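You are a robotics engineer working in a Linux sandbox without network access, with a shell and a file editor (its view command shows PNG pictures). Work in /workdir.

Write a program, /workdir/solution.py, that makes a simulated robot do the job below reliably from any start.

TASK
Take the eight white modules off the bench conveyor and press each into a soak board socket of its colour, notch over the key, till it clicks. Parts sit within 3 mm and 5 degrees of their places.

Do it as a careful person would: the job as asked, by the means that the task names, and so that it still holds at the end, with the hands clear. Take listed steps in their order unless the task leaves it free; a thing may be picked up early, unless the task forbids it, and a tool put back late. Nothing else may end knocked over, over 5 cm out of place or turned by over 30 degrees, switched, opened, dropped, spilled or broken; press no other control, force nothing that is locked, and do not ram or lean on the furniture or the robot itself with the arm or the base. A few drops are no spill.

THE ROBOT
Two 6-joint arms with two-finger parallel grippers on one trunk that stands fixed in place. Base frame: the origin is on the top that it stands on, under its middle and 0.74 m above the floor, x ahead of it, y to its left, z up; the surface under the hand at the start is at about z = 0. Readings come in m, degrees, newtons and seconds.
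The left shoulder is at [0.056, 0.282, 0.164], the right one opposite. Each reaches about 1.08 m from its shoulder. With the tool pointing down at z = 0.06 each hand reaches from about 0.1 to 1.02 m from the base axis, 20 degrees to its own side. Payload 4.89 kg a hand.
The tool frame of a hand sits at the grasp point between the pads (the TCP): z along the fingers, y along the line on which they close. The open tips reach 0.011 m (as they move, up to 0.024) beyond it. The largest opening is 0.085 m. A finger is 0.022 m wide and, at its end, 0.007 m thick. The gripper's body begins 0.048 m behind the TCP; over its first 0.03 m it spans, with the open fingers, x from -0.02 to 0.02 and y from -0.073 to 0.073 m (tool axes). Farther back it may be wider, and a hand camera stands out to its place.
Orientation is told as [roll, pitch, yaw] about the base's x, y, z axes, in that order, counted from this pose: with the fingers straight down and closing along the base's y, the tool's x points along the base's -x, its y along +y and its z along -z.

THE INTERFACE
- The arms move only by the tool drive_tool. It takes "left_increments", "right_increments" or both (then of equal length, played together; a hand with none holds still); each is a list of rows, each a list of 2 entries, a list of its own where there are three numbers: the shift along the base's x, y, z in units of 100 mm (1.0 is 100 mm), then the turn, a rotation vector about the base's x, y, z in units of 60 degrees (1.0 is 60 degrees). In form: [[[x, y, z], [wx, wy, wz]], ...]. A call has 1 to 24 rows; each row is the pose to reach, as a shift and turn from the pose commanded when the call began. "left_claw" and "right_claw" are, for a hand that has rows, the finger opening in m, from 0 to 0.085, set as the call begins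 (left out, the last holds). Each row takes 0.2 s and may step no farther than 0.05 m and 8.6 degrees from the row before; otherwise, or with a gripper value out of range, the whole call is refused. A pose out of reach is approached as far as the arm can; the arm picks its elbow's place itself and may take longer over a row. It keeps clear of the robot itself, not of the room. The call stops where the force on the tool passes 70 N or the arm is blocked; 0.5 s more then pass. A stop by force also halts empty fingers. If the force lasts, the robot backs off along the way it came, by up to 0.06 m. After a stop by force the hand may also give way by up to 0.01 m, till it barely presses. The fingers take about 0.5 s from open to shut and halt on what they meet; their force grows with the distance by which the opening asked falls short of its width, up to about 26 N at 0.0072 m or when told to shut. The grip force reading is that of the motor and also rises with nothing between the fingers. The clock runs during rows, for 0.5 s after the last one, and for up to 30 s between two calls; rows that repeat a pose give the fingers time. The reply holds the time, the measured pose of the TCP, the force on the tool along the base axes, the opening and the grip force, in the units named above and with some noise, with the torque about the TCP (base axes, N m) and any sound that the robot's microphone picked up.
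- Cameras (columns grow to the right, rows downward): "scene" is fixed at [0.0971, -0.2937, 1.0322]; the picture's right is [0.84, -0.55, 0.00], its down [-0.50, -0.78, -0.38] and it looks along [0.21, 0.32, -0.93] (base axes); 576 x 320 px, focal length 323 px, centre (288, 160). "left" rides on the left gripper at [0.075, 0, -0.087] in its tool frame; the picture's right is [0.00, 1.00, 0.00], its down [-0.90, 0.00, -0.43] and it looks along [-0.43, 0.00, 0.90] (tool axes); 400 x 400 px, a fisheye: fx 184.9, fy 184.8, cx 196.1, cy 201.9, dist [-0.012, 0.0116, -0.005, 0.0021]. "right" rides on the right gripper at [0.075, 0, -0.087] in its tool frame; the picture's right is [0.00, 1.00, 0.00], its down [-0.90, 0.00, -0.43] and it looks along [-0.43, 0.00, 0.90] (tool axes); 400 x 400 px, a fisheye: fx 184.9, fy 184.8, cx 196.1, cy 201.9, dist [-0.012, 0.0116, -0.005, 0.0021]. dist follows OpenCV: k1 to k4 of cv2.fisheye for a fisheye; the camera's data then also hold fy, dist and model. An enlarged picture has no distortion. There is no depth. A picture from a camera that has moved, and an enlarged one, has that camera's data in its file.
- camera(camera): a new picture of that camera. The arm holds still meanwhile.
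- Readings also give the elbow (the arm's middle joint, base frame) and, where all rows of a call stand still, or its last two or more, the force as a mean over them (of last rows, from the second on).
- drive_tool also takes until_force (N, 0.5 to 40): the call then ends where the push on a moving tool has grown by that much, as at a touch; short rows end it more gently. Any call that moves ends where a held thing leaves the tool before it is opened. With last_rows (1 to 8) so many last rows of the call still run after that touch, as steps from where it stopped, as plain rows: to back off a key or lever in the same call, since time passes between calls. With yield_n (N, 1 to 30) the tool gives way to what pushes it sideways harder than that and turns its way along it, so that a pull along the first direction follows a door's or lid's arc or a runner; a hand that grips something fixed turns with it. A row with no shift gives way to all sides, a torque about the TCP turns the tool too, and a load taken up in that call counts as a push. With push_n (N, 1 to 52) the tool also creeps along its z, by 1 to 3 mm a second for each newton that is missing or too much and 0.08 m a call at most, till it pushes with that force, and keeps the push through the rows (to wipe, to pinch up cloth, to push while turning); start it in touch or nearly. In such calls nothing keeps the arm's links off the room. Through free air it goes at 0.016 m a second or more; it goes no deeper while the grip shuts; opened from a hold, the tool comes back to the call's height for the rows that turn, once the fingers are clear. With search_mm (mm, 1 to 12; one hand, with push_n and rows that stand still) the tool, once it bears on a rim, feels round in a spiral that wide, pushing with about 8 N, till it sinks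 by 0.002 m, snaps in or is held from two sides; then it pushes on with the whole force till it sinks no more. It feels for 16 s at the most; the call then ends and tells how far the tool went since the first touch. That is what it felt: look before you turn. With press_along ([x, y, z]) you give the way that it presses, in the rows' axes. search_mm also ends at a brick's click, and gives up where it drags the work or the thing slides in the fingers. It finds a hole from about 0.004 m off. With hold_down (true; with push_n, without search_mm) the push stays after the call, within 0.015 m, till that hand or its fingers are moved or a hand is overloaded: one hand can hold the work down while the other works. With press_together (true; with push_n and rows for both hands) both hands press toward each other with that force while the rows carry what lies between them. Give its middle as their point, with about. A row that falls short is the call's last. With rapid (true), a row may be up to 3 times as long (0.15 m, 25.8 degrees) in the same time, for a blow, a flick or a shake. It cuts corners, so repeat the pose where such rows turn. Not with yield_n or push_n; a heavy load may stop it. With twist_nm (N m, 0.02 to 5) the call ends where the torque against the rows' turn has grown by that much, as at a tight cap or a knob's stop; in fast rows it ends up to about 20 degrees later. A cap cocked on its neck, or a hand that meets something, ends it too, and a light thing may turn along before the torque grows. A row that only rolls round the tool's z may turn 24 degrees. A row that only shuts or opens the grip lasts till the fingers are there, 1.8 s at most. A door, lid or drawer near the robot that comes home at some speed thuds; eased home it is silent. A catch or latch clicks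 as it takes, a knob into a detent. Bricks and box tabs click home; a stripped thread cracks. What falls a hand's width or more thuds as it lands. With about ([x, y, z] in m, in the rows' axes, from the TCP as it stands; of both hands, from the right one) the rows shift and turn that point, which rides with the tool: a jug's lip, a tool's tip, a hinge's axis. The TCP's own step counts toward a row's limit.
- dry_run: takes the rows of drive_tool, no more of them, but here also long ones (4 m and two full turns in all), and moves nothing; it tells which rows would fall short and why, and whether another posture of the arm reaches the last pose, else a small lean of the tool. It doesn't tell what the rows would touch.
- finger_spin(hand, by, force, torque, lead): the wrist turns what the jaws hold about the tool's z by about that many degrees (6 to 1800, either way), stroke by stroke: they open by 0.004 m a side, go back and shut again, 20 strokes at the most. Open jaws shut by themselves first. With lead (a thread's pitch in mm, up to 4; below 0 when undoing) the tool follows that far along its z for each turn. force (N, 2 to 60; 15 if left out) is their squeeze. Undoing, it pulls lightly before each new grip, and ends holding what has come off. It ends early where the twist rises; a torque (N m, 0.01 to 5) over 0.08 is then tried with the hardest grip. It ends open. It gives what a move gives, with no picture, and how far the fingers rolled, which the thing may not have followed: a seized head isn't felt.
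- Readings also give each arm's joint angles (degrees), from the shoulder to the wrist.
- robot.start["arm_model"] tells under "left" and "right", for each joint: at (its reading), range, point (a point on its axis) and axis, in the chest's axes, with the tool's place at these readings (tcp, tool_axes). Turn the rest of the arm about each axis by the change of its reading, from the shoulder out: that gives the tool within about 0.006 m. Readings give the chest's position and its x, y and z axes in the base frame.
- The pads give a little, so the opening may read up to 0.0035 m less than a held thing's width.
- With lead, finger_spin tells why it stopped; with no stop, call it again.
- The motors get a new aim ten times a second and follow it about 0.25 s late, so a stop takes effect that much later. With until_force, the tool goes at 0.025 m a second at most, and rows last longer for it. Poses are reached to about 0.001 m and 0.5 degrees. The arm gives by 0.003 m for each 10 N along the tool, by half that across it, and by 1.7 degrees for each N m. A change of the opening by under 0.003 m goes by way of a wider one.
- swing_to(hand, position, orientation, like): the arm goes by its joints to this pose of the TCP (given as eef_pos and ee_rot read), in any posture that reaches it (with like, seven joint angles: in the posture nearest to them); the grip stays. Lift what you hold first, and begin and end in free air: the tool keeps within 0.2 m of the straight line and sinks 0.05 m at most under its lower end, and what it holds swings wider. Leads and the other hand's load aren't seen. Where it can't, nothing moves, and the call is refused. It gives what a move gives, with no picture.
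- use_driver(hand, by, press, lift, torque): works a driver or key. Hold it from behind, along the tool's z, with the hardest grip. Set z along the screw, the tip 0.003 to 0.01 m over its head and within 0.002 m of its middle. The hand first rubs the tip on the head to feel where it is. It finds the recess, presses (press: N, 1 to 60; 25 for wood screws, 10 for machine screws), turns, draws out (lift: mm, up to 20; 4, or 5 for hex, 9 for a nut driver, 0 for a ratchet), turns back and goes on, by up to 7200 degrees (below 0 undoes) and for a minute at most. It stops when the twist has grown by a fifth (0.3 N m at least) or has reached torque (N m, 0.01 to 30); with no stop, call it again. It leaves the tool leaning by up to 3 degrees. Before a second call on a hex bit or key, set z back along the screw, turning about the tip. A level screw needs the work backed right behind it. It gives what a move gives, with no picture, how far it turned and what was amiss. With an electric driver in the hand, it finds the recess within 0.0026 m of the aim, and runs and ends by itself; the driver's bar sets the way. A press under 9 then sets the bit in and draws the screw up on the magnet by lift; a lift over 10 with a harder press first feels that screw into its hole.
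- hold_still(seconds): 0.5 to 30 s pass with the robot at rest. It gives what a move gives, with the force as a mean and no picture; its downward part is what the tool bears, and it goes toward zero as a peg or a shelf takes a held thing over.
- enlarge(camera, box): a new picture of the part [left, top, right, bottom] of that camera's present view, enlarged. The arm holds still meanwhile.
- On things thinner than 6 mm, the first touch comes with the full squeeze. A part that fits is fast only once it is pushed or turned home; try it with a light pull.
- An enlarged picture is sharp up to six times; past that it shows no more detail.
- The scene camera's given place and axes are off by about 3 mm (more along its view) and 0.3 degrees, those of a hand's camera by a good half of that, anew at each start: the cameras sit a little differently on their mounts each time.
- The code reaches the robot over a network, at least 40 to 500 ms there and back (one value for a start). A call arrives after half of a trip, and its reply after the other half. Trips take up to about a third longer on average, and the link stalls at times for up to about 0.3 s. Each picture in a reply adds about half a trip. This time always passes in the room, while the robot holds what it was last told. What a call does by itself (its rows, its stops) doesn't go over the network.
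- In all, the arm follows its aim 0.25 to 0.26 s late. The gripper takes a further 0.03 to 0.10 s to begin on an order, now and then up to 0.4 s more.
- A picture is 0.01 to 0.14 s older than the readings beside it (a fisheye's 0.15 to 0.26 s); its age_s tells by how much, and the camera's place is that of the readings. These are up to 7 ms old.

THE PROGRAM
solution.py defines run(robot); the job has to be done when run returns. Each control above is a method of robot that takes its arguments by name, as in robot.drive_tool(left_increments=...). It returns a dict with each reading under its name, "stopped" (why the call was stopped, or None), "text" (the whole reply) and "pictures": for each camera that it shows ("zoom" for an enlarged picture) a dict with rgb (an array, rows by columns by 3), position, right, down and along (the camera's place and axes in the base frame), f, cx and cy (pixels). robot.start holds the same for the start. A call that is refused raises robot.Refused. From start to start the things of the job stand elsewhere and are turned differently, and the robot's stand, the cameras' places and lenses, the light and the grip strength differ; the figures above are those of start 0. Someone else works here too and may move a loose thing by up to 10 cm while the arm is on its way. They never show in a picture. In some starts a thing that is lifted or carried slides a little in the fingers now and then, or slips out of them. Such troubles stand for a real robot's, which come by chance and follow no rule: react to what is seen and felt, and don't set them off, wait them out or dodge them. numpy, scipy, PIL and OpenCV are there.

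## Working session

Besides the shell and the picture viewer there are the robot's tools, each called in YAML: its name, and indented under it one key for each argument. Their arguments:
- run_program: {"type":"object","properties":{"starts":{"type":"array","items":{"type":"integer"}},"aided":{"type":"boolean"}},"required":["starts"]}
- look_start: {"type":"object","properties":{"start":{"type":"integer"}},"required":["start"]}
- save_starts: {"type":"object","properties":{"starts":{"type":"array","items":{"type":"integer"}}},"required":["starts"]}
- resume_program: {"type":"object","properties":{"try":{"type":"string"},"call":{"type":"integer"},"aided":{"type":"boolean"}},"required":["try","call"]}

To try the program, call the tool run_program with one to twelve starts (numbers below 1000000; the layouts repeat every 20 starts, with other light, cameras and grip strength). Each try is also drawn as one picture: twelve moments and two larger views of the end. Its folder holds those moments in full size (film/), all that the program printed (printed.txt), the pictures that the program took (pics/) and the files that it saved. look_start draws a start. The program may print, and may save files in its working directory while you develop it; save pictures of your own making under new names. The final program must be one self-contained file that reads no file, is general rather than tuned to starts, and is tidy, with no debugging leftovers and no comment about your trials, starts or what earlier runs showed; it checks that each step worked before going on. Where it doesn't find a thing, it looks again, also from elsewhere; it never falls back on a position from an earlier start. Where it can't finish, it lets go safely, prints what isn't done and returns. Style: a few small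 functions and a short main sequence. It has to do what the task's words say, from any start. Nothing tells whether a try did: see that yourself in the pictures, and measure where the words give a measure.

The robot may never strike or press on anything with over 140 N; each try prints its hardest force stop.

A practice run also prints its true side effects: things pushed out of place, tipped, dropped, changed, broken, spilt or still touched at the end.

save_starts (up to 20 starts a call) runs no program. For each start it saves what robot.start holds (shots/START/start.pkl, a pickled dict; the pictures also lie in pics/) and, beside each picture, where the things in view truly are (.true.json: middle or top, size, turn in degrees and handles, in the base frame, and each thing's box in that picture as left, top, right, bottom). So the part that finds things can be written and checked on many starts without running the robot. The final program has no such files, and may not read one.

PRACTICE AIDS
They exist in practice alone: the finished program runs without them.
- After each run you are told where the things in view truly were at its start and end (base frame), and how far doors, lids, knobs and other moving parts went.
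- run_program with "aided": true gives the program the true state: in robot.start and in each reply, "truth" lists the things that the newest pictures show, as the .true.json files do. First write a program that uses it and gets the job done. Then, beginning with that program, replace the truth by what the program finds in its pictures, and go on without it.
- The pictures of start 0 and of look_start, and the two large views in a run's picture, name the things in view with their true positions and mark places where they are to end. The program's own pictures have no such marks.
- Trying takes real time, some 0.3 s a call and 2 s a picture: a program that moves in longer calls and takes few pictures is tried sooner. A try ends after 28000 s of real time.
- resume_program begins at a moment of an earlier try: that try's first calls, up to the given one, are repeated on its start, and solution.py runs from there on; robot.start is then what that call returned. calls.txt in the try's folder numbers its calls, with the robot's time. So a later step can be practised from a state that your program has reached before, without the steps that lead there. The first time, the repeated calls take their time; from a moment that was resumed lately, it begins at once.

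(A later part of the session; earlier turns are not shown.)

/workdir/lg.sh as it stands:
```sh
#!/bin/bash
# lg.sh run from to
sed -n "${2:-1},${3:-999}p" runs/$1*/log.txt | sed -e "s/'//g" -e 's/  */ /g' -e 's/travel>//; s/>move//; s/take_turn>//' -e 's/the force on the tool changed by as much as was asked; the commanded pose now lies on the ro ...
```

```bash
cd /workdir && for s in 0 3 4; do echo == $s; ./lg.sh 011_start$s 1 999 500 | grep -E "search_mm" | sed 's/{push_n.*-1\]}//' | cut -c1-380; done; cat runs/011_start0/printed.txt | head; ls runs/011_start0 | head -80
```

```text
== 0
68 t=118.6 l do_job>insert>press  p=[ 320.9 -286.8 61.7] err=[-0.24 0.1 0.07] r=[-0.6, -0.2, 90.0] F=[-0.2, 1.3, 1.2] w=0.0339 the left tool went since the first touch: [0.0001, -0.0001, -0.0062] heard: snap stopped in row 4 (left hand): it sank and bears again, or is held from two sides; the commanded pose is now the measured one
88 t=148.9 l do_job>insert>press  p=[ 248.8 -138.9 65.1] err=[ 0.59 0.12 -0.57] r=[0.4, 0.2, -90.0] F=[-0.2, 0.2, 1.6] w=0.0337 the left tool went since the first touch: [0.0001, 0.0, -0.0064] heard: snap stopped in row 4 (left hand): it sank and bears again, or is held from two sides; the commanded pose is now the measured one
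110 t=182.1 l do_job>insert>press  p=[ 249.1 -287.3 60.3] err=[ 0.47 0.08 -0.27] r=[-0.3, -0.1, -89.6] F=[0.5, 0.7, 0.5] w=0.0341 the left tool went since the first touch: [0.0002, 0.0001, -0.006] heard: snap stopped in row 4 (left hand): it sank and bears again, or is held from two sides; the commanded pose is now the measured one
133 t=222.3 l do_job>insert>press  p=[ 249. -360.6 62.2] err=[-0.28 0.21 0.06] r=[0.0, -0.8, 90.8] F=[-1.0, 0.2, 0.3] w=0.034 the left tool went since the first touch: [0.0, -0.0001, -0.006] heard: snap stopped in row 4 (left hand): it sank and bears again, or is held from two sides; the commanded pose is now the measured one
158 t=261.0 l do_job>insert>press  p=[ 320.8 -213. 61.3] err=[-0.48 0.32 -0.05] r=[-0.3, -0.4, 90.2] F=[-0.2, 0.3, 0.3] w=0.034 the left tool went since the first touch: [-0.0001, 0.0, -0.0063] heard: snap stopped in row 4 (left hand): it sank and bears again, or is held from two sides; the commanded pose is now the measured one
200 t=314.0 r do_job>insert>press  p=[ 321.2 -138.7 59.6] err=[-0.11 0.07 -1.81] r=[-0.2, 0.0, -90.2] F=[0.1, 0.3, 0.3] w=0.0341 the right tool went since the first touch: [-0.0001, 0.0001, -0.0064] heard: snap stopped in row 4 (right hand): it sank and bears again, or is held from two sides; the commanded pose is now the measured one
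221 t=348.2 r do_job>insert>press  p=[ 249.1 -213.2 59. ] err=[-0.43 -0.9 -0.85] r=[0.0, 0.0, -90.3] F=[0.0, 0.2, 0.0] w=0.0339 the right tool went since the first touch: [-0.0003, -0.0003, -0.0056] heard: snap stopped in row 4 (right hand): it sank and bears again, or is held from two sides; the commanded pose is now the measured one
244 t=383.3 r do_job>insert>press  p=[ 321. -362.3 65.8] err=[ 0.87 -2.12 -2.01] r=[0.0, 0.7, -90.1] F=[0.1, 0.0, 1.6] w=0.0339 the right tool went since the first touch: [0.0004, -0.0025, -0.0099] heard: snap stopped in row 4 (right hand): it sank and bears again, or is held from two sides; the commanded pose is now the measured one
== 3
66 t=99.6 l do_job>insert>press  p=[ 249.2 -187. 62.1] err=[ 0.46 -0.2 -0.49] r=[-0.5, -0.6, -89.6] F=[-0.4, 0.6, 0.5] w=0.0342 the left tool went since the first touch: [0.0002, 0.0, -0.0063] heard: snap stopped in row 4 (left hand): it sank and bears again, or is held from two sides; the commanded pose is now the measured one
88 t=125.8 l do_job>insert>press  p=[ 248.9 -261.7 61. ] err=[ 0.65 -0.36 -0.4 ] r=[0.3, -0.3, -90.3] F=[0.4, 0.0, 0.7] w=0.0343 the left tool went since the first touch: [0.0002, 0.0, -0.0059] heard: snap stopped in row 4 (left hand): it sank and bears again, or is held from two sides; the commanded pose is now the measured one
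107 t=150.9 l do_job>insert>press  p=[321.1 -39.6 61.6] err=[ 0.15 -0.03 -0.47] r=[-0.2, -0.4, -89.9] F=[-0.5, 1.5, 0.9] w=0.0339 the left tool went since the first touch: [0.0002, 0.0001, -0.0062] heard: snap stopped in row 4 (left hand): it sank and bears again, or is held from two sides; the commanded pose is now the measured one
148 t=195.7 r do_job>insert>press  p=[249.1 -40.1 60.7] err=[ 0.24 -0.37 -0.58] r=[0.0, 0.2, -90.4] F=[0.4, -0.5, 0.7] w=0.0341 the right tool went since the first touch: [0.0002, 0.0002, -0.0063] heard: snap stopped in row 4 (right hand): it sank and bears again, or is held from two sides; the commanded pose is now the measured one
192 t=223.6 r do_job>insert>press  p=[ 321.2 -186.7 62. ] err=[ 0.14 -0.48 -0.59] r=[-0.5, -0.3, -89.9] F=[-0.3, -1.3, 2.3] w=0.0341 the right tool went since the first touch: [0.0001, -0.0001, -0.0058] heard: snap stopped in row 4 (right hand): it sank and bears again, or is held from two sides; the commanded pose is now the measured one
211 t=248.6 r do_job>insert>press  p=[ 321.1 -111.3 64.1] err=[ 0.41 0.69 -0.62] r=[0.2, 0.9, 90.0] F=[-0.2, 0.2, 1.5] w=0.0341 the right tool went since the first touch: [0.0001, 0.0001, -0.0065] heard: snap stopped in row 4 (right hand): it sank and bears again, or is held from two sides; the commanded pose is now the measured one
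232 t=279.7 r do_job>insert>press  p=[ 249.1 -112.9 65.8] err=[ 0.21 0.25 -0.77] r=[0.0, -0.1, 90.0] F=[-0.1, -0.1, 0.4] w=0.034 the right tool went since the first touch: [0.0, 0.0002, -0.0064] heard: snap stopped in row 4 (right hand): it sank and bears again, or is held from two sides; the commanded pose is now the measured one
284 t=330.5 r do_job>insert>press  p=[ 321. -260.6 61.3] err=[ 0.57 0.26 -0.79] r=[0.1, -0.2, 89.9] F=[0.8, -0.2, 0.8] w=0.0343 the right tool went since the first touch: [0.0001, 0.0, -0.0061] heard: snap stopped in row 4 (right hand): it sank and bears again, or is held from two sides; the commanded pose is now the measured one
== 4
66 t=97.5 l do_job>insert>press  p=[ 321.2 -236.6 64. ] err=[-0.65 0.44 0.35] r=[0.1, 0.1, 90.3] F=[-0.2, 1.7, -0.9] w=0.0339 the left tool went since the first touch: [-0.0002, 0.0002, -0.0061] heard: snap stopped in row 4 (left hand): it sank and bears again, or is held from two sides; the commanded pose is now the measured one
84 t=117.4 l do_job>insert>press  p=[248.8 -88.1 61.9] err=[-0.83 0.74 -0.06] r=[-0.6, -0.4, 90.2] F=[-1.5, 0.9, 0.8] w=0.0341 the left tool went since the first touch: [-0.0004, 0.0, -0.006] heard: snap stopped in row 4 (left hand): it sank and bears again, or is held from two sides; the commanded pose is now the measured one
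103 t=141.7 l do_job>insert>press  p=[ 248.9 -237.1 62.5] err=[-0.98 0.42 0.48] r=[0.0, -0.4, 90.1] F=[-1.1, 1.0, 1.8] w=0.034 the left tool went since the first touch: [-0.0002, -0.0001, -0.0057] heard: snap stopped in row 4 (left hand): it sank and bears again, or is held from two sides; the commanded pose is now the measured one
122 t=164.7 l do_job>insert>press  p=[ 249.2 -310. 62.9] err=[-0.67 0.62 0.32] r=[-0.1, -0.2, 90.1] F=[-0.2, 0.4, 1.2] w=0.0342 the left tool went since the first touch: [-0.0002, -0.0003, -0.0061] heard: snap stopped in row 4 (left hand): it sank and bears again, or is held from two sides; the commanded pose is now the measured one
146 t=195.2 l do_job>insert>press  p=[321. -88.2 67.6] err=[-1.1 0.23 -0.06] r=[0.1, 0.5, 90.4] F=[1.2, 1.0, -0.4] w=0.034 the left tool went since the first touch: [-0.0004, 0.0001, -0.0061] heard: snap stopped in row 4 (left hand): it sank and bears again, or is held from two sides; the commanded pose is now the measured one
183 t=240.3 r do_job>insert>press  p=[ 321.5 -162.8 61.5] err=[ 0.71 -0.41 0.68] r=[-0.1, 0.0, -90.4] F=[-0.9, -0.4, 0.7] w=0.034 the right tool went since the first touch: [0.0002, 0.0002, -0.0058] heard: snap stopped in row 4 (right hand): it sank and bears again, or is held from two sides; the commanded pose is now the measured one
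202 t=264.1 r do_job>insert>press  p=[ 249.2 -162.4 62. ] err=[ 0.32 -0.36 0.72] r=[-0.3, -0.3, -90.1] F=[-0.9, -0.3, 1.2] w=0.0338 the right tool went since the first touch: [0.0003, 0.0001, -0.0062] heard: snap stopped in row 4 (right hand): it sank and bears again, or is held from two sides; the commanded pose is now the measured one
221 t=290.8 r do_job>insert>press  p=[ 321.1 -310.1 61.4] err=[0.05 0.39 0.79] r=[0.0, -0.7, -89.8] F=[-0.4, 0.5, 1.2] w=0.0341 the right tool went since the first touch: [0.0002, 0.0, -0.0061] heard: snap stopped in row 4 (right hand): it sank and bears again, or is held from two sides; the commanded pose is now the measured one
008_find_board.pkl
011_measure_sockets.pkl
012_measure_sockets.pkl
015_measure_sockets.pkl
016_measure_sockets.pkl
020_measure_sockets.pkl
021_measure_sockets.pkl
028_find_board.pkl
031_measure_sockets.pkl
032_measure_sockets.pkl
035_measure_sockets.pkl
036_measure_sockets.pkl
040_measure_sockets.pkl
041_measure_sockets.pkl
048_survey.pkl
051_survey.pkl
056_inspect.pkl
063_inspect.pkl
071_inspect.pkl
078_inspect.pkl
086_inspect.pkl
091_inspect.pkl
097_inspect.pkl
104_inspect.pkl
113_inspect.pkl
120_inspect.pkl
128_inspect.pkl
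136_inspect.pkl
148_inspect.pkl
156_inspect.pkl
161_inspect.pkl
177_survey.pkl
180_survey.pkl
185_inspect.pkl
194_inspect.pkl
203_inspect.pkl
210_inspect.pkl
218_inspect.pkl
224_inspect.pkl
232_inspect.pkl
241_inspect.pkl
247_inspect.pkl
calls.txt
film
film.png
log.txt
pics
printed.txt
solution.py
```

```bash
cd /workdir && ./lg.sh 011_start3 225 330 250
```

```text
240 dry right t: row 2, 3, 4, 5, 6 (row 2: joint 3 at its end (1 is at the shoulder); sh
241 dry right t: row 2, 3, 4, 5, 6 (row 2: joint 3 at its end (1 is at the shoulder); sh
242 dry right t: row 3, 4 (row 3: the arm would meet the other arm; short by 0.009 m and
243 dry right t: row 2, 3, 4, 5, 6 (row 2: joint 6 at its end (1 is at the shoulder); sh
244 dry right t: row 3, 4 (row 3: the arm would meet the other arm; short by 0.019 m and
245 dry right t: row 2, 3, 4, 5, 6 (row 2: joint 6 at its end (1 is at the shoulder); sh
246 dry right t: row 2, 3, 4, 5, 6 (row 2: joint 3 at its end (1 is at the shoulder); sh
247 dry right t: row 2, 3, 4, 5, 6 (row 2: joint 3 at its end (1 is at the shoulder); sh
248 dry right t: row 2, 3, 4, 5, 6 (row 2: the arm would meet the other arm; short by 0.
job orange None [ 0. 15. -90.]
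250 t=283.9 r rise p=[ 249.7 -112.7 126.1] r=[0.0, -0.2, 90.0] F=[0.8, 0.9, 1.6] w=0.0453
252 t=288.9 r pick {right_claw: np.float64(0.063)} p=[227.5 436.8 125.6] r=[1.5, 14.9, -3.4] F=[0.0, -0.6, -1.4] w=0.0627
253 enlarge do_job>pick>inspect>look_closely
 NOTE pick [213.16 440.02 75.15] [ 0.05 -0.13 86.54]
254 t=290.4 r do_job>pick {until_force: 6} p=[226.6 439.7 108.7] err=[ 7.49 0.07 24.34] r=[0.3, 14.9, -3.2] F=[-0.4, -0.5, 0.4] w=0.0627
255 t=292.0 r do_job>pick {until_force: 6} p=[218.2 439.3 84.6] err=[-0.91 -0.33 0.24] r=[0.1, 15.3, -3.5] F=[-0.3, 0.9, 0.8] w=0.0627
256 t=293.6 r do_job>pick {right_claw: 0} p=[218.2 439.3 84.8] err=[-0.91 -0.33 0.44] r=[0.2, 15.3, -3.5] F=[-0.2, 0.4, 2.3] w=0.0518
258 t=294.7 r rise p=[217.9 440.7 125.6] err=[-1.21 1.07 41.24] r=[0.1, 15.3, -3.5] F=[0.2, -0.3, -1.3] w=0.0518
260 t=297.2 r set_down p=[293.5 208.1 125.3] err=[ 74.39 -231.53 40.94] r=[0.0, 15.0, -0.5] F=[0.1, 0.6, 0.4] w=0.0518
261 t=299.8 r do_job>set_down {until_force: 3} p=[292.6 209.7 82.9] err=[ 73.49 -229.93 -1.46] r=[-0.1, 15.0, 0.0] F=[-0.4, 0.0, 0.2] w=0.0518 stopped in row 2 (right hand): the force on the tool changed by as much as was asked; the commanded pose no
262 t=301.0 r do_job>let_go {right_claw: np.float64(0.063)} p=[292.6 209.7 82.8] err=[ 73.49 -229.93 -1.56] r=[-0.1, 15.0, 0.0] F=[-0.3, -0.2, 0.0] w=0.0632
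263 t=301.9 r do_job>let_go p=[302.1 209.1 116.9] err=[ 82.99 -230.53 32.54] r=[0.0, 15.0, 0.0] F=[0.2, 0.6, -0.6] w=0.0628
LAID
264 t=302.9 r rise p=[301.6 210.2 159.1] err=[ 82.49 -229.43 74.74] r=[-0.1, 15.0, 0.0] F=[0.3, -0.3, 0.1] w=0.0628
266 t=304.2 r survey {right_claw: 0.085} p=[340.1 211. 166.1] err=[ 120.99 -228.63 81.74] r=[0.1, 0.2, 0.1] F=[0.3, -0.2, 0.0] w=0.0851
267 camera survey>look
survey [(orange, [288.0, 209.0, 73.0], 90, 2)]
job orange 1 [ 0. 0. 180.]
271 t=308.8 r pick {right_claw: np.float64(0.04500000000000001)} p=[288.6 206.2 122.1] err=[ 69.49 -233.43 37.74] r=[-0.7, 1.3, -90.0] F=[0.4, -0.8, -1.0] w=0.0446
272 enlarge do_job>pick>inspect>look_closely
 NOTE pick [288.03 209.17 73.19] [ 0.08 0.44 90.03]
273 t=310.1 r do_job>pick {until_force: 6} p=[288.8 209.7 107.9] err=[ 0.75 0.46 24.71] r=[-0.2, -0.5, -89.9] F=[-0.1, -0.4, 0.1] w=0.0446
274 t=311.7 r do_job>pick {until_force: 6} p=[286.7 209.1 83.3] err=[-1.35 -0.14 0.11] r=[0.2, -0.3, -89.9] F=[-0.7, 0.6, -0.2] w=0.0446
275 t=313.4 r do_job>pick {right_claw: 0} p=[286. 210. 83.7] err=[-2.05 0.76 0.51] r=[0.3, -0.3, -90.0] F=[-0.2, -0.6, 0.7] w=0.0343
276 t=314.3 r rise p=[286.3 209.8 121.9] err=[-1.75 0.56 38.71] r=[0.3, -0.3, -90.0] F=[-0.7, -0.4, -0.2] w=0.0343
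278 t=319.4 r insert p=[308.3 -87.3 121.9] err=[ 20.25 -296.54 38.71] r=[-0.1, -0.4, 22.8] F=[-0.9, 0.1, -0.6] w=0.0343
279 t=322.6 r insert p=[ 321.8 -260.4 121.9] err=[ 33.75 -469.64 38.71] r=[0.0, 0.3, 90.0] F=[1.0, 0.6, -0.1] w=0.0343
280 enlarge do_job>insert>inspect>look_closely
 NOTE grip [ 0.05 -0.53 10.18] [ 0.2 -0.13 -179.75]
281 t=325.2 r insert>press {until_force: 8} p=[ 320.7 -261.6 75.6] err=[ 0.27 -0.74 13.51] r=[0.3, -0.2, 90.0] F=[-0.5, 0.2, -1.4] w=0.0343
282 t=326.0 r insert>press>settle p=[ 320.5 -260.2 74.6] err=[ 0.07 0.66 12.51] r=[0.3, -0.2, 89.9] F=[-0.3, 0.1, -1.3] w=0.0343
283 t=326.8 r insert>press>settle p=[ 320.5 -260.6 73.7] err=[ 0.07 0.26 11.61] r=[0.3, -0.2, 89.9] F=[0.4, -0.8, -0.9] w=0.0343
284 t=330.5 r do_job>insert>press {push_n: 20, search_mm: 3, press_along: [0, 0, -1]} p=[ 321. -260.6 61.3] err=[ 0.57 0.26 -0.79] r=[0.1, -0.2, 89.9] F=[0.8, -0.2, 0.8] w=0.0343 the right tool went since the first touch: [0.0001, 0.0, -0.0061] heard
285 t=331.7 r do_job>insert>let_go {right_claw: np.float64(0.04531636809096923)} p=[ 321. -260.6 61.2] err=[ 0.57 0.26 -0.89] r=[0.1, -0.2, 89.9] F=[0.5, -0.7, -0.2] w=0.0449
286 t=332.7 r insert>let_go p=[ 320.7 -260.5 96.8] err=[ 0.27 0.36 34.71] r=[0.1, -0.3, 89.9] F=[-0.5, -0.4, 0.1] w=0.0449
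287 enlarge do_job>insert>inspect>look_closely
 NOTE seated [-0.08 0.15 -0.33] [-0.26 -0.24 -0.1 ]
288 t=333.6 r rise p=[ 320.5 -260.7 122.2] r=[0.0, -0.2, 89.9] F=[-0.1, 0.5, -0.2] w=0.0449
290 t=337.9 r move p=[321.4 0.5 158.6] r=[-0.1, -0.2, 0.0] F=[0.0, 0.1, -0.4] w=0.0449
291 t=341.8 r park p=[ 480. -190.8 561.3] r=[0.2, 0.1, 0.0] F=[-1.0, -0.2, 0.0] w=0.0449
filled {0, 1, 2, 3, 4, 5, 6, 7}
```

run_program:
  starts: [1,2,5,6,7,8,9,10,11,12,13,14]

```text
start 1: the program ran to its end; ended at 335 s after 225 calls; force stops 0; side effects: none; picture: runs/012_start1/film.png
truly, at the start (base frame, m): plug-in module middle [0.274, 0.082, 0.061], turned -101.0 degrees; plug-in module middle [0.283, 0.374, 0.061], turned 77.0 degrees; plug-in module middle [0.235, -0.012, 0.062], turned -48.0 degrees; plug-in module middle [0.275, 0.151, 0.061], turned 17.0 degrees; plug-in module middle [0.36, 0.194, 0.063], turned 149.0 degrees; plug-in module middle [0.313, 0.29, 0.061], turned 0.0 degrees; plug-in module middle [0.273, 0.23, 0.061], turned 2.0 degrees; plug-in module middle [0.314, -0.003, 0.061], turned 103.0 degrees; leaflet middle [0.581, -0.089, 0.133], turned -81.0 degrees
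truly, at the end (base frame, m): plug-in module middle [0.249, -0.337, 0.039], turned -90.0 degrees; plug-in module middle [0.321, -0.263, 0.039], turned -90.0 degrees; plug-in module middle [0.321, -0.337, 0.039], turned -90.0 degrees; plug-in module middle [0.249, -0.263, 0.039], turned -90.0 degrees; plug-in module middle [0.249, -0.189, 0.039], turned -90.0 degrees; plug-in module middle [0.321, -0.411, 0.039], turned -90.0 degrees; plug-in module middle [0.321, -0.189, 0.039], turned -90.0 degrees; plug-in module middle [0.249, -0.411, 0.039], turned -90.0 degrees

start 2: the program ran to its end; ended at 503 s after 410 calls; force stops 0; side effects: none; picture: runs/012_start2/film.png
truly, at the start (base frame, m): plug-in module middle [0.271, 0.251, 0.061], turned 161.0 degrees; plug-in module middle [0.241, 0.162, 0.062], turned -13.0 degrees; plug-in module middle [0.239, 0.004, 0.062], turned 26.0 degrees; plug-in module middle [0.36, 0.243, 0.063], turned -127.0 degrees; plug-in module middle [0.323, -0.032, 0.062], turned 39.0 degrees; plug-in module middle [0.282, 0.376, 0.061], turned 136.0 degrees; plug-in module middle [0.325, 0.166, 0.061], turned -81.0 degrees; plug-in module middle [0.265, 0.088, 0.061], turned 0.0 degrees; leaflet middle [0.507, -0.242, 0.133], turned -88.0 degrees
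truly, at the end (base frame, m): plug-in module middle [0.321, -0.189, 0.039], turned -90.0 degrees; plug-in module middle [0.321, -0.263, 0.039], turned -90.0 degrees; plug-in module middle [0.249, -0.189, 0.039], turned -90.0 degrees; plug-in module middle [0.249, -0.263, 0.039], turned -90.0 degrees; plug-in module middle [0.321, -0.337, 0.039], turned -90.0 degrees; plug-in module middle [0.321, -0.411, 0.039], turned -90.0 degrees; plug-in module middle [0.249, -0.337, 0.039], turned -90.0 degrees; plug-in module middle [0.249, -0.411, 0.039], turned -90.0 degrees

start 5: the program ran to its end; ended at 302 s after 222 calls; force stops 0; side effects: none; picture: runs/012_start5/film.png
truly, at the start (base frame, m): plug-in module middle [0.28, 0.117, 0.061], turned -53.0 degrees; plug-in module middle [0.25, 0.208, 0.061], turned 165.0 degrees; plug-in module middle [0.25, -0.037, 0.061], turned 178.0 degrees; plug-in module middle [0.348, 0.262, 0.063], turned 43.0 degrees; plug-in module middle [0.33, -0.027, 0.061], turned 89.0 degrees; plug-in module middle [0.362, 0.153, 0.063], turned 88.0 degrees; plug-in module middle [0.274, 0.344, 0.061], turned -19.0 degrees; plug-in module middle [0.263, 0.032, 0.061], turned 132.0 degrees; leaflet middle [0.6, -0.287, 0.133], turned -89.0 degrees
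truly, at the end (base frame, m): plug-in module middle [0.249, -0.337, 0.039], turned -90.0 degrees; plug-in module middle [0.321, -0.263, 0.039], turned -90.0 degrees; plug-in module middle [0.321, -0.337, 0.039], turned -90.0 degrees; plug-in module middle [0.321, -0.411, 0.039], turned -90.0 degrees; plug-in module middle [0.249, -0.189, 0.039], turned -90.0 degrees; plug-in module middle [0.249, -0.263, 0.039], turned -90.0 degrees; plug-in module middle [0.321, -0.189, 0.039], turned -90.0 degrees; plug-in module middle [0.249, -0.411, 0.039], turned -90.0 degrees

start 6: the program ran to its end; ended at 319 s after 233 calls; force stops 0; side effects: none; picture: runs/012_start6/film.png
truly, at the start (base frame, m): plug-in module middle [0.273, 0.319, 0.061], turned -83.0 degrees; plug-in module middle [0.246, 0.186, 0.061], turned 70.0 degrees; plug-in module middle [0.354, 0.089, 0.063], turned -33.0 degrees; plug-in module middle [0.343, 0.313, 0.063], turned -18.0 degrees; plug-in module middle [0.323, 0.227, 0.061], turned -11.0 degrees; plug-in module middle [0.225, -0.009, 0.063], turned -3.0 degrees; plug-in module middle [0.309, 0.16, 0.061], turned -85.0 degrees; plug-in module middle [0.303, -0.001, 0.061], turned 170.0 degrees; leaflet middle [0.582, -0.146, 0.133], turned -84.0 degrees
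truly, at the end (base frame, m): plug-in module middle [0.321, -0.189, 0.039], turned -90.0 degrees; plug-in module middle [0.321, -0.263, 0.039], turned -90.0 degrees; plug-in module middle [0.321, -0.337, 0.039], turned -90.0 degrees; plug-in module middle [0.321, -0.411, 0.039], turned -90.0 degrees; plug-in module middle [0.249, -0.189, 0.039], turned -90.0 degrees; plug-in module middle [0.249, -0.263, 0.039], turned -90.0 degrees; plug-in module middle [0.249, -0.337, 0.039], turned -90.0 degrees; plug-in module middle [0.249, -0.411, 0.039], turned -90.0 degrees

start 7: the program ran to its end; ended at 644 s after 444 calls; force stops 0; side effects: none; picture: runs/012_start7/film.png
truly, at the start (base frame, m): plug-in module middle [0.311, 0.176, 0.061], turned 179.0 degrees; plug-in module middle [0.248, 0.464, 0.061], turned -159.0 degrees; plug-in module middle [0.251, 0.067, 0.061], turned 127.0 degrees; plug-in module middle [0.314, 0.323, 0.061], turned -61.0 degrees; plug-in module middle [0.32, 0.109, 0.061], turned -95.0 degrees; plug-in module middle [0.217, 0.387, 0.063], turned -29.0 degrees; plug-in module middle [0.293, 0.229, 0.061], turned -175.0 degrees; plug-in module middle [0.243, 0.165, 0.061], turned -96.0 degrees; leaflet middle [0.523, -0.141, 0.133], turned -73.0 degrees
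truly, at the end (base frame, m): plug-in module middle [0.249, -0.237, 0.039], turned -90.0 degrees; plug-in module middle [0.321, -0.163, 0.039], turned -90.0 degrees; plug-in module middle [0.321, -0.237, 0.039], turned -90.0 degrees; plug-in module middle [0.321, -0.311, 0.039], turned -90.0 degrees; plug-in module middle [0.249, -0.089, 0.039], turned -90.0 degrees; plug-in module middle [0.249, -0.163, 0.039], turned -90.0 degrees; plug-in module middle [0.321, -0.089, 0.039], turned -90.0 degrees; plug-in module middle [0.249, -0.311, 0.039], turned -90.0 degrees

start 8: the program ran to its end; ended at 357 s after 241 calls; force stops 0; side effects: none; picture: runs/012_start8/film.png
truly, at the start (base frame, m): plug-in module middle [0.324, 0.163, 0.061], turned -78.0 degrees; plug-in module middle [0.263, 0.353, 0.061], turned 12.0 degrees; plug-in module middle [0.263, 0.078, 0.061], turned -91.0 degrees; plug-in module middle [0.286, 0.447, 0.061], turned 51.0 degrees; plug-in module middle [0.344, 0.081, 0.063], turned 65.0 degrees; plug-in module middle [0.33, 0.363, 0.061], turned 82.0 degrees; plug-in module middle [0.276, 0.287, 0.061], turned -17.0 degrees; plug-in module middle [0.244, 0.206, 0.062], turned -32.0 degrees; leaflet middle [0.554, -0.091, 0.133], turned -92.0 degrees
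truly, at the end (base frame, m): plug-in module middle [0.249, -0.237, 0.039], turned -90.0 degrees; plug-in module middle [0.321, -0.163, 0.039], turned -90.0 degrees; plug-in module middle [0.249, -0.089, 0.039], turned -90.0 degrees; plug-in module middle [0.249, -0.163, 0.039], turned -90.0 degrees; plug-in module middle [0.321, -0.237, 0.039], turned -90.0 degrees; plug-in module middle [0.321, -0.311, 0.039], turned -90.0 degrees; plug-in module middle [0.321, -0.089, 0.039], turned -90.0 degrees; plug-in module middle [0.249, -0.311, 0.039], turned -90.0 degrees

start 9: the program ran to its end; ended at 345 s after 273 calls; force stops 0; side effects: none; picture: runs/012_start9/film.png
truly, at the start (base frame, m): plug-in module middle [0.291, 0.126, 0.061], turned -180.0 degrees; plug-in module middle [0.242, 0.19, 0.061], turned 80.0 degrees; plug-in module middle [0.253, 0.299, 0.061], turned -120.0 degrees; plug-in module middle [0.33, 0.284, 0.061], turned -90.0 degrees; plug-in module middle [0.295, 0.03, 0.061], turned -129.0 degrees; plug-in module middle [0.269, 0.395, 0.061], turned 21.0 degrees; plug-in module middle [0.337, 0.224, 0.062], turned -1.0 degrees; plug-in module middle [0.348, 0.379, 0.063], turned -128.0 degrees; leaflet middle [0.56, -0.141, 0.133], turned -75.0 degrees
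truly, at the end (base frame, m): plug-in module middle [0.249, -0.287, 0.039], turned -90.0 degrees; plug-in module middle [0.321, -0.213, 0.039], turned -90.0 degrees; plug-in module middle [0.249, -0.139, 0.039], turned -90.0 degrees; plug-in module middle [0.321, -0.361, 0.039], turned -90.0 degrees; plug-in module middle [0.321, -0.287, 0.039], turned -90.0 degrees; plug-in module middle [0.249, -0.213, 0.039], turned -90.0 degrees; plug-in module middle [0.321, -0.139, 0.039], turned -90.0 degrees; plug-in module middle [0.249, -0.361, 0.039], turned -90.0 degrees

start 10: the program ran to its end; ended at 347 s after 248 calls; force stops 0; side effects: none; picture: runs/012_start10/film.png
truly, at the start (base frame, m): plug-in module middle [0.352, 0.212, 0.063], turned 148.0 degrees; plug-in module middle [0.275, 0.211, 0.061], turned -138.0 degrees; plug-in module middle [0.234, 0.115, 0.062], turned -142.0 degrees; plug-in module middle [0.329, 0.485, 0.062], turned 20.0 degrees; plug-in module middle [0.304, 0.125, 0.061], turned -98.0 degrees; plug-in module middle [0.25, 0.29, 0.061], turned -19.0 degrees; plug-in module middle [0.278, 0.365, 0.061], turned 16.0 degrees; plug-in module middle [0.237, 0.474, 0.061], turned -95.0 degrees; leaflet middle [0.533, 0.05, 0.133], turned -85.0 degrees
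truly, at the end (base frame, m): plug-in module middle [0.249, -0.187, 0.039], turned -90.0 degrees; plug-in module middle [0.249, -0.261, 0.039], turned -90.0 degrees; plug-in module middle [0.321, -0.187, 0.039], turned -90.0 degrees; plug-in module middle [0.249, -0.113, 0.039], turned -90.0 degrees; plug-in module middle [0.249, -0.039, 0.039], turned -90.0 degrees; plug-in module middle [0.321, -0.261, 0.039], turned -90.0 degrees; plug-in module middle [0.321, -0.039, 0.039], turned -90.0 degrees; plug-in module middle [0.321, -0.113, 0.039], turned -90.0 degrees

start 11: the program ran to its end; ended at 361 s after 228 calls; force stops 0; side effects: none; picture: runs/012_start11/film.png
truly, at the start (base frame, m): plug-in module middle [0.333, 0.14, 0.062], turned 28.0 degrees; plug-in module middle [0.253, 0.164, 0.061], turned 85.0 degrees; plug-in module middle [0.294, -0.019, 0.061], turned 177.0 degrees; plug-in module middle [0.341, 0.061, 0.062], turned -65.0 degrees; plug-in module middle [0.304, 0.243, 0.061], turned 114.0 degrees; plug-in module middle [0.224, 0.295, 0.063], turned 103.0 degrees; plug-in module middle [0.292, 0.37, 0.061], turned 172.0 degrees; plug-in module middle [0.231, 0.051, 0.062], turned 5.0 degrees; leaflet middle [0.582, -0.083, 0.133], turned -97.0 degrees
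truly, at the end (base frame, m): plug-in module middle [0.249, -0.337, 0.039], turned -90.0 degrees; plug-in module middle [0.321, -0.263, 0.039], turned -90.0 degrees; plug-in module middle [0.321, -0.337, 0.039], turned -89.0 degrees; plug-in module middle [0.249, -0.263, 0.039], turned -90.0 degrees; plug-in module middle [0.249, -0.189, 0.039], turned -90.0 degrees; plug-in module middle [0.321, -0.411, 0.039], turned -90.0 degrees; plug-in module middle [0.321, -0.189, 0.039], turned -90.0 degrees; plug-in module middle [0.249, -0.411, 0.039], turned -90.0 degrees

start 12: the program ran to its end; ended at 366 s after 230 calls; force stops 0; side effects: none; picture: runs/012_start12/film.png
truly, at the start (base frame, m): plug-in module middle [0.302, 0.11, 0.061], turned -117.0 degrees; plug-in module middle [0.348, 0.223, 0.063], turned -142.0 degrees; plug-in module middle [0.231, 0.167, 0.062], turned -2.0 degrees; plug-in module middle [0.323, 0.328, 0.061], turned -105.0 degrees; plug-in module middle [0.267, -0.026, 0.061], turned -74.0 degrees; plug-in module middle [0.279, 0.235, 0.061], turned 94.0 degrees; plug-in module middle [0.251, 0.339, 0.061], turned -42.0 degrees; plug-in module middle [0.236, 0.072, 0.062], turned -73.0 degrees; leaflet middle [0.582, -0.16, 0.133], turned -90.0 degrees
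truly, at the end (base frame, m): plug-in module middle [0.249, -0.337, 0.039], turned -90.0 degrees; plug-in module middle [0.321, -0.263, 0.039], turned -90.0 degrees; plug-in module middle [0.249, -0.189, 0.039], turned -90.0 degrees; plug-in module middle [0.321, -0.411, 0.039], turned -90.0 degrees; plug-in module middle [0.321, -0.337, 0.039], turned -90.0 degrees; plug-in module middle [0.249, -0.263, 0.039], turned -90.0 degrees; plug-in module middle [0.321, -0.189, 0.039], turned -90.0 degrees; plug-in module middle [0.249, -0.411, 0.039], turned -90.0 degrees

start 13: the program ran to its end; ended at 388 s after 306 calls; force stops 0; side effects: none; picture: runs/012_start13/film.png
truly, at the start (base frame, m): plug-in module middle [0.337, 0.173, 0.062], turned -8.0 degrees; plug-in module middle [0.257, 0.266, 0.061], turned 106.0 degrees; plug-in module middle [0.253, 0.085, 0.061], turned -101.0 degrees; plug-in module middle [0.355, 0.387, 0.063], turned 64.0 degrees; plug-in module middle [0.334, 0.061, 0.062], turned 38.0 degrees; plug-in module middle [0.278, 0.378, 0.061], turned -144.0 degrees; plug-in module middle [0.33, 0.282, 0.062], turned -47.0 degrees; plug-in module middle [0.25, 0.18, 0.061], turned -105.0 degrees; leaflet middle [0.525, -0.072, 0.133], turned -91.0 degrees
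truly, at the end (base frame, m): plug-in module middle [0.249, -0.237, 0.039], turned -90.0 degrees; plug-in module middle [0.321, -0.163, 0.039], turned -90.0 degrees; plug-in module middle [0.321, -0.237, 0.039], turned -90.0 degrees; plug-in module middle [0.321, -0.311, 0.039], turned -90.0 degrees; plug-in module middle [0.249, -0.089, 0.039], turned -90.0 degrees; plug-in module middle [0.249, -0.163, 0.039], turned -90.0 degrees; plug-in module middle [0.321, -0.089, 0.039], turned -90.0 degrees; plug-in module middle [0.249, -0.311, 0.039], turned -89.0 degrees

start 14: the program ran to its end; ended at 314 s after 234 calls; force stops 0; side effects: none; picture: runs/012_start14/film.png
truly, at the start (base frame, m): plug-in module middle [0.274, 0.062, 0.061], turned 171.0 degrees; plug-in module middle [0.222, 0.133, 0.063], turned 172.0 degrees; plug-in module middle [0.274, -0.005, 0.061], turned 27.0 degrees; plug-in module middle [0.308, 0.23, 0.061], turned 38.0 degrees; plug-in module middle [0.355, 0.029, 0.063], turned 31.0 degrees; plug-in module middle [0.318, 0.338, 0.061], turned 164.0 degrees; plug-in module middle [0.23, 0.358, 0.062], turned -40.0 degrees; plug-in module middle [0.295, 0.155, 0.061], turned -177.0 degrees; leaflet middle [0.519, -0.066, 0.133], turned -88.0 degrees
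truly, at the end (base frame, m): plug-in module middle [0.249, -0.337, 0.039], turned -90.0 degrees; plug-in module middle [0.249, -0.411, 0.039], turned -90.0 degrees; plug-in module middle [0.321, -0.337, 0.039], turned -90.0 degrees; plug-in module middle [0.249, -0.263, 0.039], turned -90.0 degrees; plug-in module middle [0.249, -0.189, 0.039], turned -90.0 degrees; plug-in module middle [0.321, -0.411, 0.039], turned -90.0 degrees; plug-in module middle [0.321, -0.189, 0.039], turned -90.0 degrees; plug-in module middle [0.321, -0.263, 0.039], turned -90.0 degrees
```

```bash
cd /workdir; cat > sm.sh <<'EOF'
#!/bin/bash
# sm.sh runprefix : one-line summary for each run
for d in runs/$1*; do
  f=$d/log.txt
  echo "$d snaps=$(grep -c 'heard:.*snap' $f) presses=$(grep -c search_mm $f) mishap=$(grep -c ^MISHAP $f) laid=$(grep -c ^LAID $f) lost=$(grep -c 'left the tool' $f) thud=$(grep -c thud $f) examine=$(grep -c ^examine $f) reach=$(grep -c 'out of reach' $f) UF=$(grep -c 'changed by as much' $f) blocked=$(grep -ci 'blocked' $f)"
done
EOF
chmod +x sm.sh; ./sm.sh 012; for s in 2 7 9 13; do echo == $s; ./lg.sh 012_start$s/ 1 999 420 2>/dev/null | head -0; grep -E "^job|^survey|^MISHAP|^LAID|^examine|^filled|left the tool|thud|as much as" runs/012_start$s/log.txt | sed "s/'//g" | cut -c1-400; done
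```

```text
runs/012_start1 snaps=8 presses=8 mishap=0 laid=0 lost=0 thud=0 examine=0 reach=0 UF=0 blocked=0
runs/012_start10 snaps=8 presses=8 mishap=1 laid=0 lost=0 thud=0 examine=0 reach=2 UF=0 blocked=0
runs/012_start11 snaps=8 presses=8 mishap=0 laid=0 lost=0 thud=0 examine=0 reach=0 UF=0 blocked=0
runs/012_start12 snaps=8 presses=8 mishap=0 laid=0 lost=0 thud=0 examine=0 reach=0 UF=0 blocked=0
runs/012_start13 snaps=8 presses=8 mishap=4 laid=1 lost=0 thud=0 examine=0 reach=0 UF=5 blocked=0
runs/012_start14 snaps=8 presses=8 mishap=0 laid=0 lost=0 thud=0 examine=0 reach=0 UF=0 blocked=0
runs/012_start2 snaps=8 presses=8 mishap=8 laid=0 lost=0 thud=0 examine=0 reach=0 UF=8 blocked=0
runs/012_start5 snaps=8 presses=8 mishap=0 laid=0 lost=0 thud=0 examine=0 reach=0 UF=0 blocked=0
runs/012_start6 snaps=8 presses=8 mishap=1 laid=0 lost=0 thud=0 examine=0 reach=0 UF=0 blocked=0
runs/012_start7 snaps=9 presses=9 mishap=4 laid=1 lost=1 thud=0 examine=0 reach=0 UF=1 blocked=0
runs/012_start8 snaps=8 presses=8 mishap=1 laid=0 lost=0 thud=0 examine=0 reach=0 UF=0 blocked=0
runs/012_start9 snaps=8 presses=8 mishap=2 laid=0 lost=0 thud=0 examine=0 reach=1 UF=0 blocked=0
== 2
survey [(blue, [264.0, 89.0, 72.0], 0, 1), (green, [272.0, 250.0, 69.0], 161, 4), (orange, [282.0, 378.0, 73.0], 135, 1), (purple, [238.0, 2.0, 69.0], 26, 4), (blue, [241.0, 164.0, 73.0], -13, 3), (orange, [360.0, 244.0, 76.0], -126, 4), (purple, [322.0, -32.0, 74.0], 38, 2), (green, [326.0, 168.0, 71.0], -80, 3)]
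job purple 3 [0. 0. 0.]
job purple 6 [0. 0. 0.]
job blue 0 [0. 0. 0.]
job blue 5 [0. 0. 0.]
job green 2 [0. 0. 0.]
job orange 4 [0. 0. 0.]
survey [(green, [271.0, 249.0, 71.0], 162, 2), (orange, [282.0, 376.0, 73.0], 136, 1)]
job green 7 [  0.   0. 180.]
job orange 1 [  0.   0. 180.]
225 t=300.3 r do_job>set_down>move {until_force: 3} p=[284.7  59.9  82.7] err=[   3.92 -315.45   -0.59] r=[0.1, -0.2, -0.2] F=[-0.2, -0.8, 0.9] w=0.0342 stopped in row 2 (right hand): the force on the tool changed by as much as was asked; the commanded pose now lies on the rows line, as far along as the tool got
MISHAP
survey [(orange, [284.0, 61.0, 73.0], -180, 2)]
job orange 1 [  0.   0. 180.]
247 t=323.6 r do_job>set_down>move {until_force: 3} p=[284.5  59.8  83.5] err=[ 0.59 -0.35  0.36] r=[0.1, -0.2, -0.2] F=[-0.9, -1.7, 1.1] w=0.034 stopped in row 2 (right hand): the force on the tool changed by as much as was asked; the commanded pose now lies on the rows line, as far along as the tool got
MISHAP
survey [(orange, [285.0, 59.0, 72.0], -180, 3)]
job orange 1 [  0.   0. 180.]
269 t=346.8 r do_job>set_down>move {until_force: 3} p=[284.5  60.1  83.7] err=[-0.2   0.76  0.04] r=[-0.1, -0.1, 0.1] F=[-0.2, 0.2, 0.3] w=0.0339 stopped in row 2 (right hand): the force on the tool changed by as much as was asked; the commanded pose now lies on the rows line, as far along as the tool got
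MISHAP
survey [(orange, [284.0, 59.0, 72.0], 180, 3)]
job orange 1 [  0.   0. 180.]
291 t=369.8 r do_job>set_down>move {until_force: 3} p=[283.5  60.2  83.3] err=[-0.98  0.41  0.24] r=[0.1, 0.1, 0.1] F=[-1.0, 0.2, 0.4] w=0.0341 stopped in row 2 (right hand): the force on the tool changed by as much as was asked; the commanded pose now lies on the rows line, as far along as the tool got
MISHAP
survey [(orange, [283.0, 59.0, 72.0], -180, 4)]
job orange 1 [  0.   0. 180.]
313 t=392.2 r do_job>set_down>move {until_force: 3} p=[284.7  59.4  83.5] err=[ 1.93 -0.68 -0.13] r=[0.0, 0.1, -0.3] F=[-0.3, -0.9, 0.8] w=0.0339 stopped in row 2 (right hand): the force on the tool changed by as much as was asked; the commanded pose now lies on the rows line, as far along as the tool got
MISHAP
survey [(orange, [285.0, 59.0, 73.0], 180, 2)]
job orange 1 [  0.   0. 180.]
335 t=414.7 r do_job>set_down>move {until_force: 3} p=[284.9  59.3  82.6] err=[ 0.26 -0.09 -0.02] r=[0.1, -0.1, 0.1] F=[-0.4, -0.2, 0.0] w=0.0341 stopped in row 2 (right hand): the force on the tool changed by as much as was asked; the commanded pose now lies on the rows line, as far along as the tool got
MISHAP
survey [(orange, [286.0, 59.0, 72.0], -180, 2)]
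job orange 1 [  0.   0. 180.]
357 t=437.3 r do_job>set_down>move {until_force: 3} p=[284.2  59.5  82.8] err=[-0.86  0.22  0.22] r=[-0.1, -0.1, -0.1] F=[-0.1, -1.1, 1.0] w=0.0342 stopped in row 2 (right hand): the force on the tool changed by as much as was asked; the commanded pose now lies on the rows line, as far along as the tool got
MISHAP
survey [(orange, [284.0, 59.0, 72.0], -180, 3)]
job orange 1 [  0.   0. 180.]
379 t=460.1 r do_job>set_down>move {until_force: 3} p=[284.6  60.1  83.4] err=[ 0.26  0.7  -0.01] r=[-0.1, -0.1, -0.2] F=[0.2, -0.2, 0.4] w=0.034 stopped in row 2 (right hand): the force on the tool changed by as much as was asked; the commanded pose now lies on the rows line, as far along as the tool got
MISHAP
survey [(orange, [285.0, 60.0, 73.0], 180, 4)]
job orange 1 [  0.   0. 180.]
filled {0, 1, 2, 3, 4, 5, 6, 7}
== 7
survey [(blue, [243.0, 165.0, 73.0], -96, 2), (green, [311.0, 175.0, 73.0], 180, 1), (orange, [216.0, 386.0, 73.0], -30, 1), (blue, [248.0, 464.0, 73.0], -160, 2), (green, [294.0, 229.0, 72.0], -176, 2), (purple, [321.0, 107.0, 70.0], -95, 4), (orange, [314.0, 322.0, 73.0], -61, 0), (purple, [251.0, 65.0, 71.0], 128, 2)]
job purple 3 [  0.   0. 180.]
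job purple 6 [  0.   0. 180.]
job green 2 [  0.   0. 180.]
job blue 0 [  0.   0. 180.]
MISHAP
survey [(orange, [216.0, 387.0, 73.0], -29, 2), (blue, [267.0, 109.0, 72.0], -95, 2), (blue, [248.0, 464.0, 73.0], -160, 2), (green, [294.0, 229.0, 72.0], -176, 3), (orange, [315.0, 321.0, 73.0], -61, 1)]
job blue 0 [  0.   0. 180.]
job green 7 [  0.   0. 180.]
job orange 1 [  0.   0. 180.]
survey [(orange, [215.0, 388.0, 76.0], -29, 2), (blue, [247.0, 465.0, 76.0], -160, 2)]
job orange 4 [  0.   0. 180.]
216 t=339.8 r insert>travel>move  p=[218.8 386.7 124.4] err=[ 0.7  -0.84 36.07] r=[-0.6, -0.3, 150.6] F=[-0.1, 0.1, -0.5] w=0.0 stopped in row 1 (right hand): the held thing left the tool; the commanded pose is now the measured one
MISHAP
survey [(orange, [221.0, 395.0, 76.0], -33, 1), (blue, [247.0, 465.0, 76.0], -160, 2)]
job orange 4 [  0.   0. 180.]
MISHAP
survey [(blue, [247.0, 465.0, 76.0], -160, 2), (orange, [245.0, -171.0, 44.0], -91, 5)]
job blue None [ 0. 15. 90.]
289 t=432.6 r do_job>set_down>move {until_force: 3} p=[290.9 161.6  85.9] err=[  40.14 -297.73   -0.37] r=[0.0, 15.1, 0.1] F=[-0.5, 0.1, 1.4] w=0.052 stopped in row 2 (right hand): the force on the tool changed by as much as was asked; the commanded pose now lies on the rows line, as far along as the tool got
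LAID
survey [(blue, [285.0, 162.0, 77.0], -90, 3), (orange, [245.0, -170.0, 44.0], -91, 6)]
job blue 5 [0. 0. 0.]
MISHAP
survey [(blue, [321.0, -170.0, 45.0], -89, 6), (orange, [244.0, -172.0, 42.0], -90, 7)]
survey [(blue, [322.0, -170.0, 44.0], -89, 5), (orange, [246.0, -172.0, 40.0], -90, 6)]
survey [(blue, [321.0, -169.0, 47.0], -89, 5), (orange, [245.0, -170.0, 45.0], -91, 6)]
job blue 5 [0. 0. 0.]
survey [(orange, [246.0, -171.0, 41.0], -90, 6)]
survey [(orange, [245.0, -169.0, 45.0], -91, 5)]
filled {0, 1, 2, 3, 5, 6, 7}
== 9
survey [(green, [292.0, 126.0, 73.0], -180, 2), (orange, [269.0, 394.0, 73.0], 21, 3), (purple, [253.0, 299.0, 73.0], -120, 2), (blue, [242.0, 191.0, 72.0], 80, 1), (blue, [350.0, 380.0, 72.0], -128, 3), (orange, [331.0, 284.0, 74.0], -89, 1), (purple, [297.0, 28.0, 70.0], -129, 2), (green, [337.0, 225.0, 74.0], 0, 3)]
job purple 3 [  0.   0. 180.]
MISHAP
survey [(green, [292.0, 125.0, 74.0], -179, 2), (orange, [270.0, 395.0, 73.0], 21, 3), (purple, [253.0, 299.0, 72.0], -120, 2), (purple, [283.0, 55.0, 71.0], -129, 6), (blue, [241.0, 190.0, 73.0], 80, 1), (blue, [350.0, 380.0, 72.0], -128, 3), (orange, [331.0, 284.0, 74.0], -90, 1), (green, [337.0, 225.0, 74.0], 0, 3)]
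job purple 3 [  0.   0. 180.]
job green 2 [  0.   0. 180.]
job orange 1 [  0.   0. 180.]
job purple 6 [  0.   0. 180.]
job blue 0 [  0.   0. 180.]
job orange 4 [  0.   0. 180.]
MISHAP
survey [(orange, [270.0, 395.0, 73.0], 21, 2), (blue, [242.0, 190.0, 72.0], 80, 1), (green, [337.0, 225.0, 73.0], -1, 4)]
job blue 5 [0. 0. 0.]
job green 7 [0. 0. 0.]
survey [(orange, [269.0, 395.0, 75.0], 21, 1)]
job orange 4 [0. 0. 0.]
filled {0, 1, 2, 3, 4, 5, 6, 7}
== 13
survey [(blue, [251.0, 179.0, 75.0], -105, 1), (orange, [279.0, 378.0, 74.0], -144, 2), (green, [337.0, 173.0, 75.0], -8, 2), (purple, [254.0, 84.0, 73.0], -101, 1), (orange, [357.0, 387.0, 75.0], 64, 1), (blue, [257.0, 266.0, 74.0], 106, 1), (purple, [335.0, 60.0, 75.0], 37, 2), (green, [329.0, 283.0, 75.0], -46, 2)]
job purple 3 [0. 0. 0.]
58 t=84.8 l do_job>pick>move {until_force: 6} p=[334.2  61.1  88.5] err=[-0.14 -0.49  2.75] r=[-2.0, -2.0, 38.1] F=[0.4, -0.1, 0.3] w=0.0452 stopped in row 1 (left hand): the force on the tool changed by as much as was asked; the commanded pose now lies on the rows line, as far along as the tool got
MISHAP
survey [(blue, [251.0, 180.0, 74.0], -106, 1), (orange, [278.0, 378.0, 74.0], -144, 2), (green, [337.0, 173.0, 74.0], -9, 2), (purple, [253.0, 84.0, 73.0], -102, 1), (orange, [356.0, 387.0, 75.0], 63, 1), (blue, [258.0, 267.0, 73.0], 106, 1), (purple, [334.0, 60.0, 75.0], 37, 2), (green, [330.0, 281.0, 74.0], -47, 3)]
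job purple 3 [  0.   0. 180.]
75 t=104.0 l do_job>pick>move {until_force: 6} p=[334.4  59.7  89. ] err=[-0.2  -0.92  3.43] r=[1.4, 1.4, -142.1] F=[-0.7, 1.6, 1.2] w=0.0451 stopped in row 1 (left hand): the force on the tool changed by as much as was asked; the commanded pose now lies on the rows line, as far along as the tool got
MISHAP
survey [(blue, [251.0, 179.0, 75.0], -105, 1), (orange, [278.0, 378.0, 74.0], -144, 2), (green, [337.0, 173.0, 74.0], -8, 3), (purple, [254.0, 84.0, 73.0], -101, 1), (orange, [356.0, 386.0, 76.0], 63, 1), (blue, [257.0, 266.0, 73.0], 106, 1), (purple, [335.0, 60.0, 75.0], 37, 2), (green, [330.0, 281.0, 74.0], -47, 3)]
job purple 3 [  0.   0. 180.]
job green 2 [0. 0. 0.]
job blue 0 [0. 0. 0.]
job blue 5 [  0.   0. 180.]
job green 7 [  0.   0. 180.]
job orange 1 [0. 0. 0.]
job orange 4 [0. 0. 0.]
survey [(purple, [334.0, 62.0, 75.0], 37, 2)]
job purple 6 [  0. -15.   0.]
242 t=314.7 r do_job>pick>move {until_force: 6} p=[329.3  59.7  84.9] err=[-0.04  0.76  0.7 ] r=[-1.9, -17.2, 38.1] F=[-1.2, -0.8, 1.6] w=0.0454 stopped in row 1 (right hand): the force on the tool changed by as much as was asked; the commanded pose now lies on the rows line, as far along as the tool got
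MISHAP
survey [(purple, [333.0, 62.0, 76.0], 37, 2)]
job purple 6 [ 0. 15.  0.]
255 t=326.6 r do_job>pick>move {until_force: 6} p=[338.9  66.2  90.8] err=[1.42 0.8  6.56] r=[-1.8, 13.1, 37.6] F=[0.3, 0.0, -0.7] w=0.0453 stopped in row 1 (right hand): the force on the tool changed by as much as was asked; the commanded pose now lies on the rows line, as far along as the tool got
MISHAP
survey [(purple, [334.0, 61.0, 75.0], 37, 2)]
job purple None [  0. -15. -90.]
277 t=347.5 r do_job>set_down>move {until_force: 3} p=[278.3 160.9  82.8] err=[-52.21  94.64  -1.38] r=[0.2, -14.9, 0.0] F=[0.0, 0.1, 0.4] w=0.0522 stopped in row 2 (right hand): the force on the tool changed by as much as was asked; the commanded pose now lies on the rows line, as far along as the tool got
LAID
survey [(purple, [285.0, 161.0, 74.0], 90, 2)]
job purple 6 [0. 0. 0.]
filled {0, 1, 2, 3, 4, 5, 6, 7}
```

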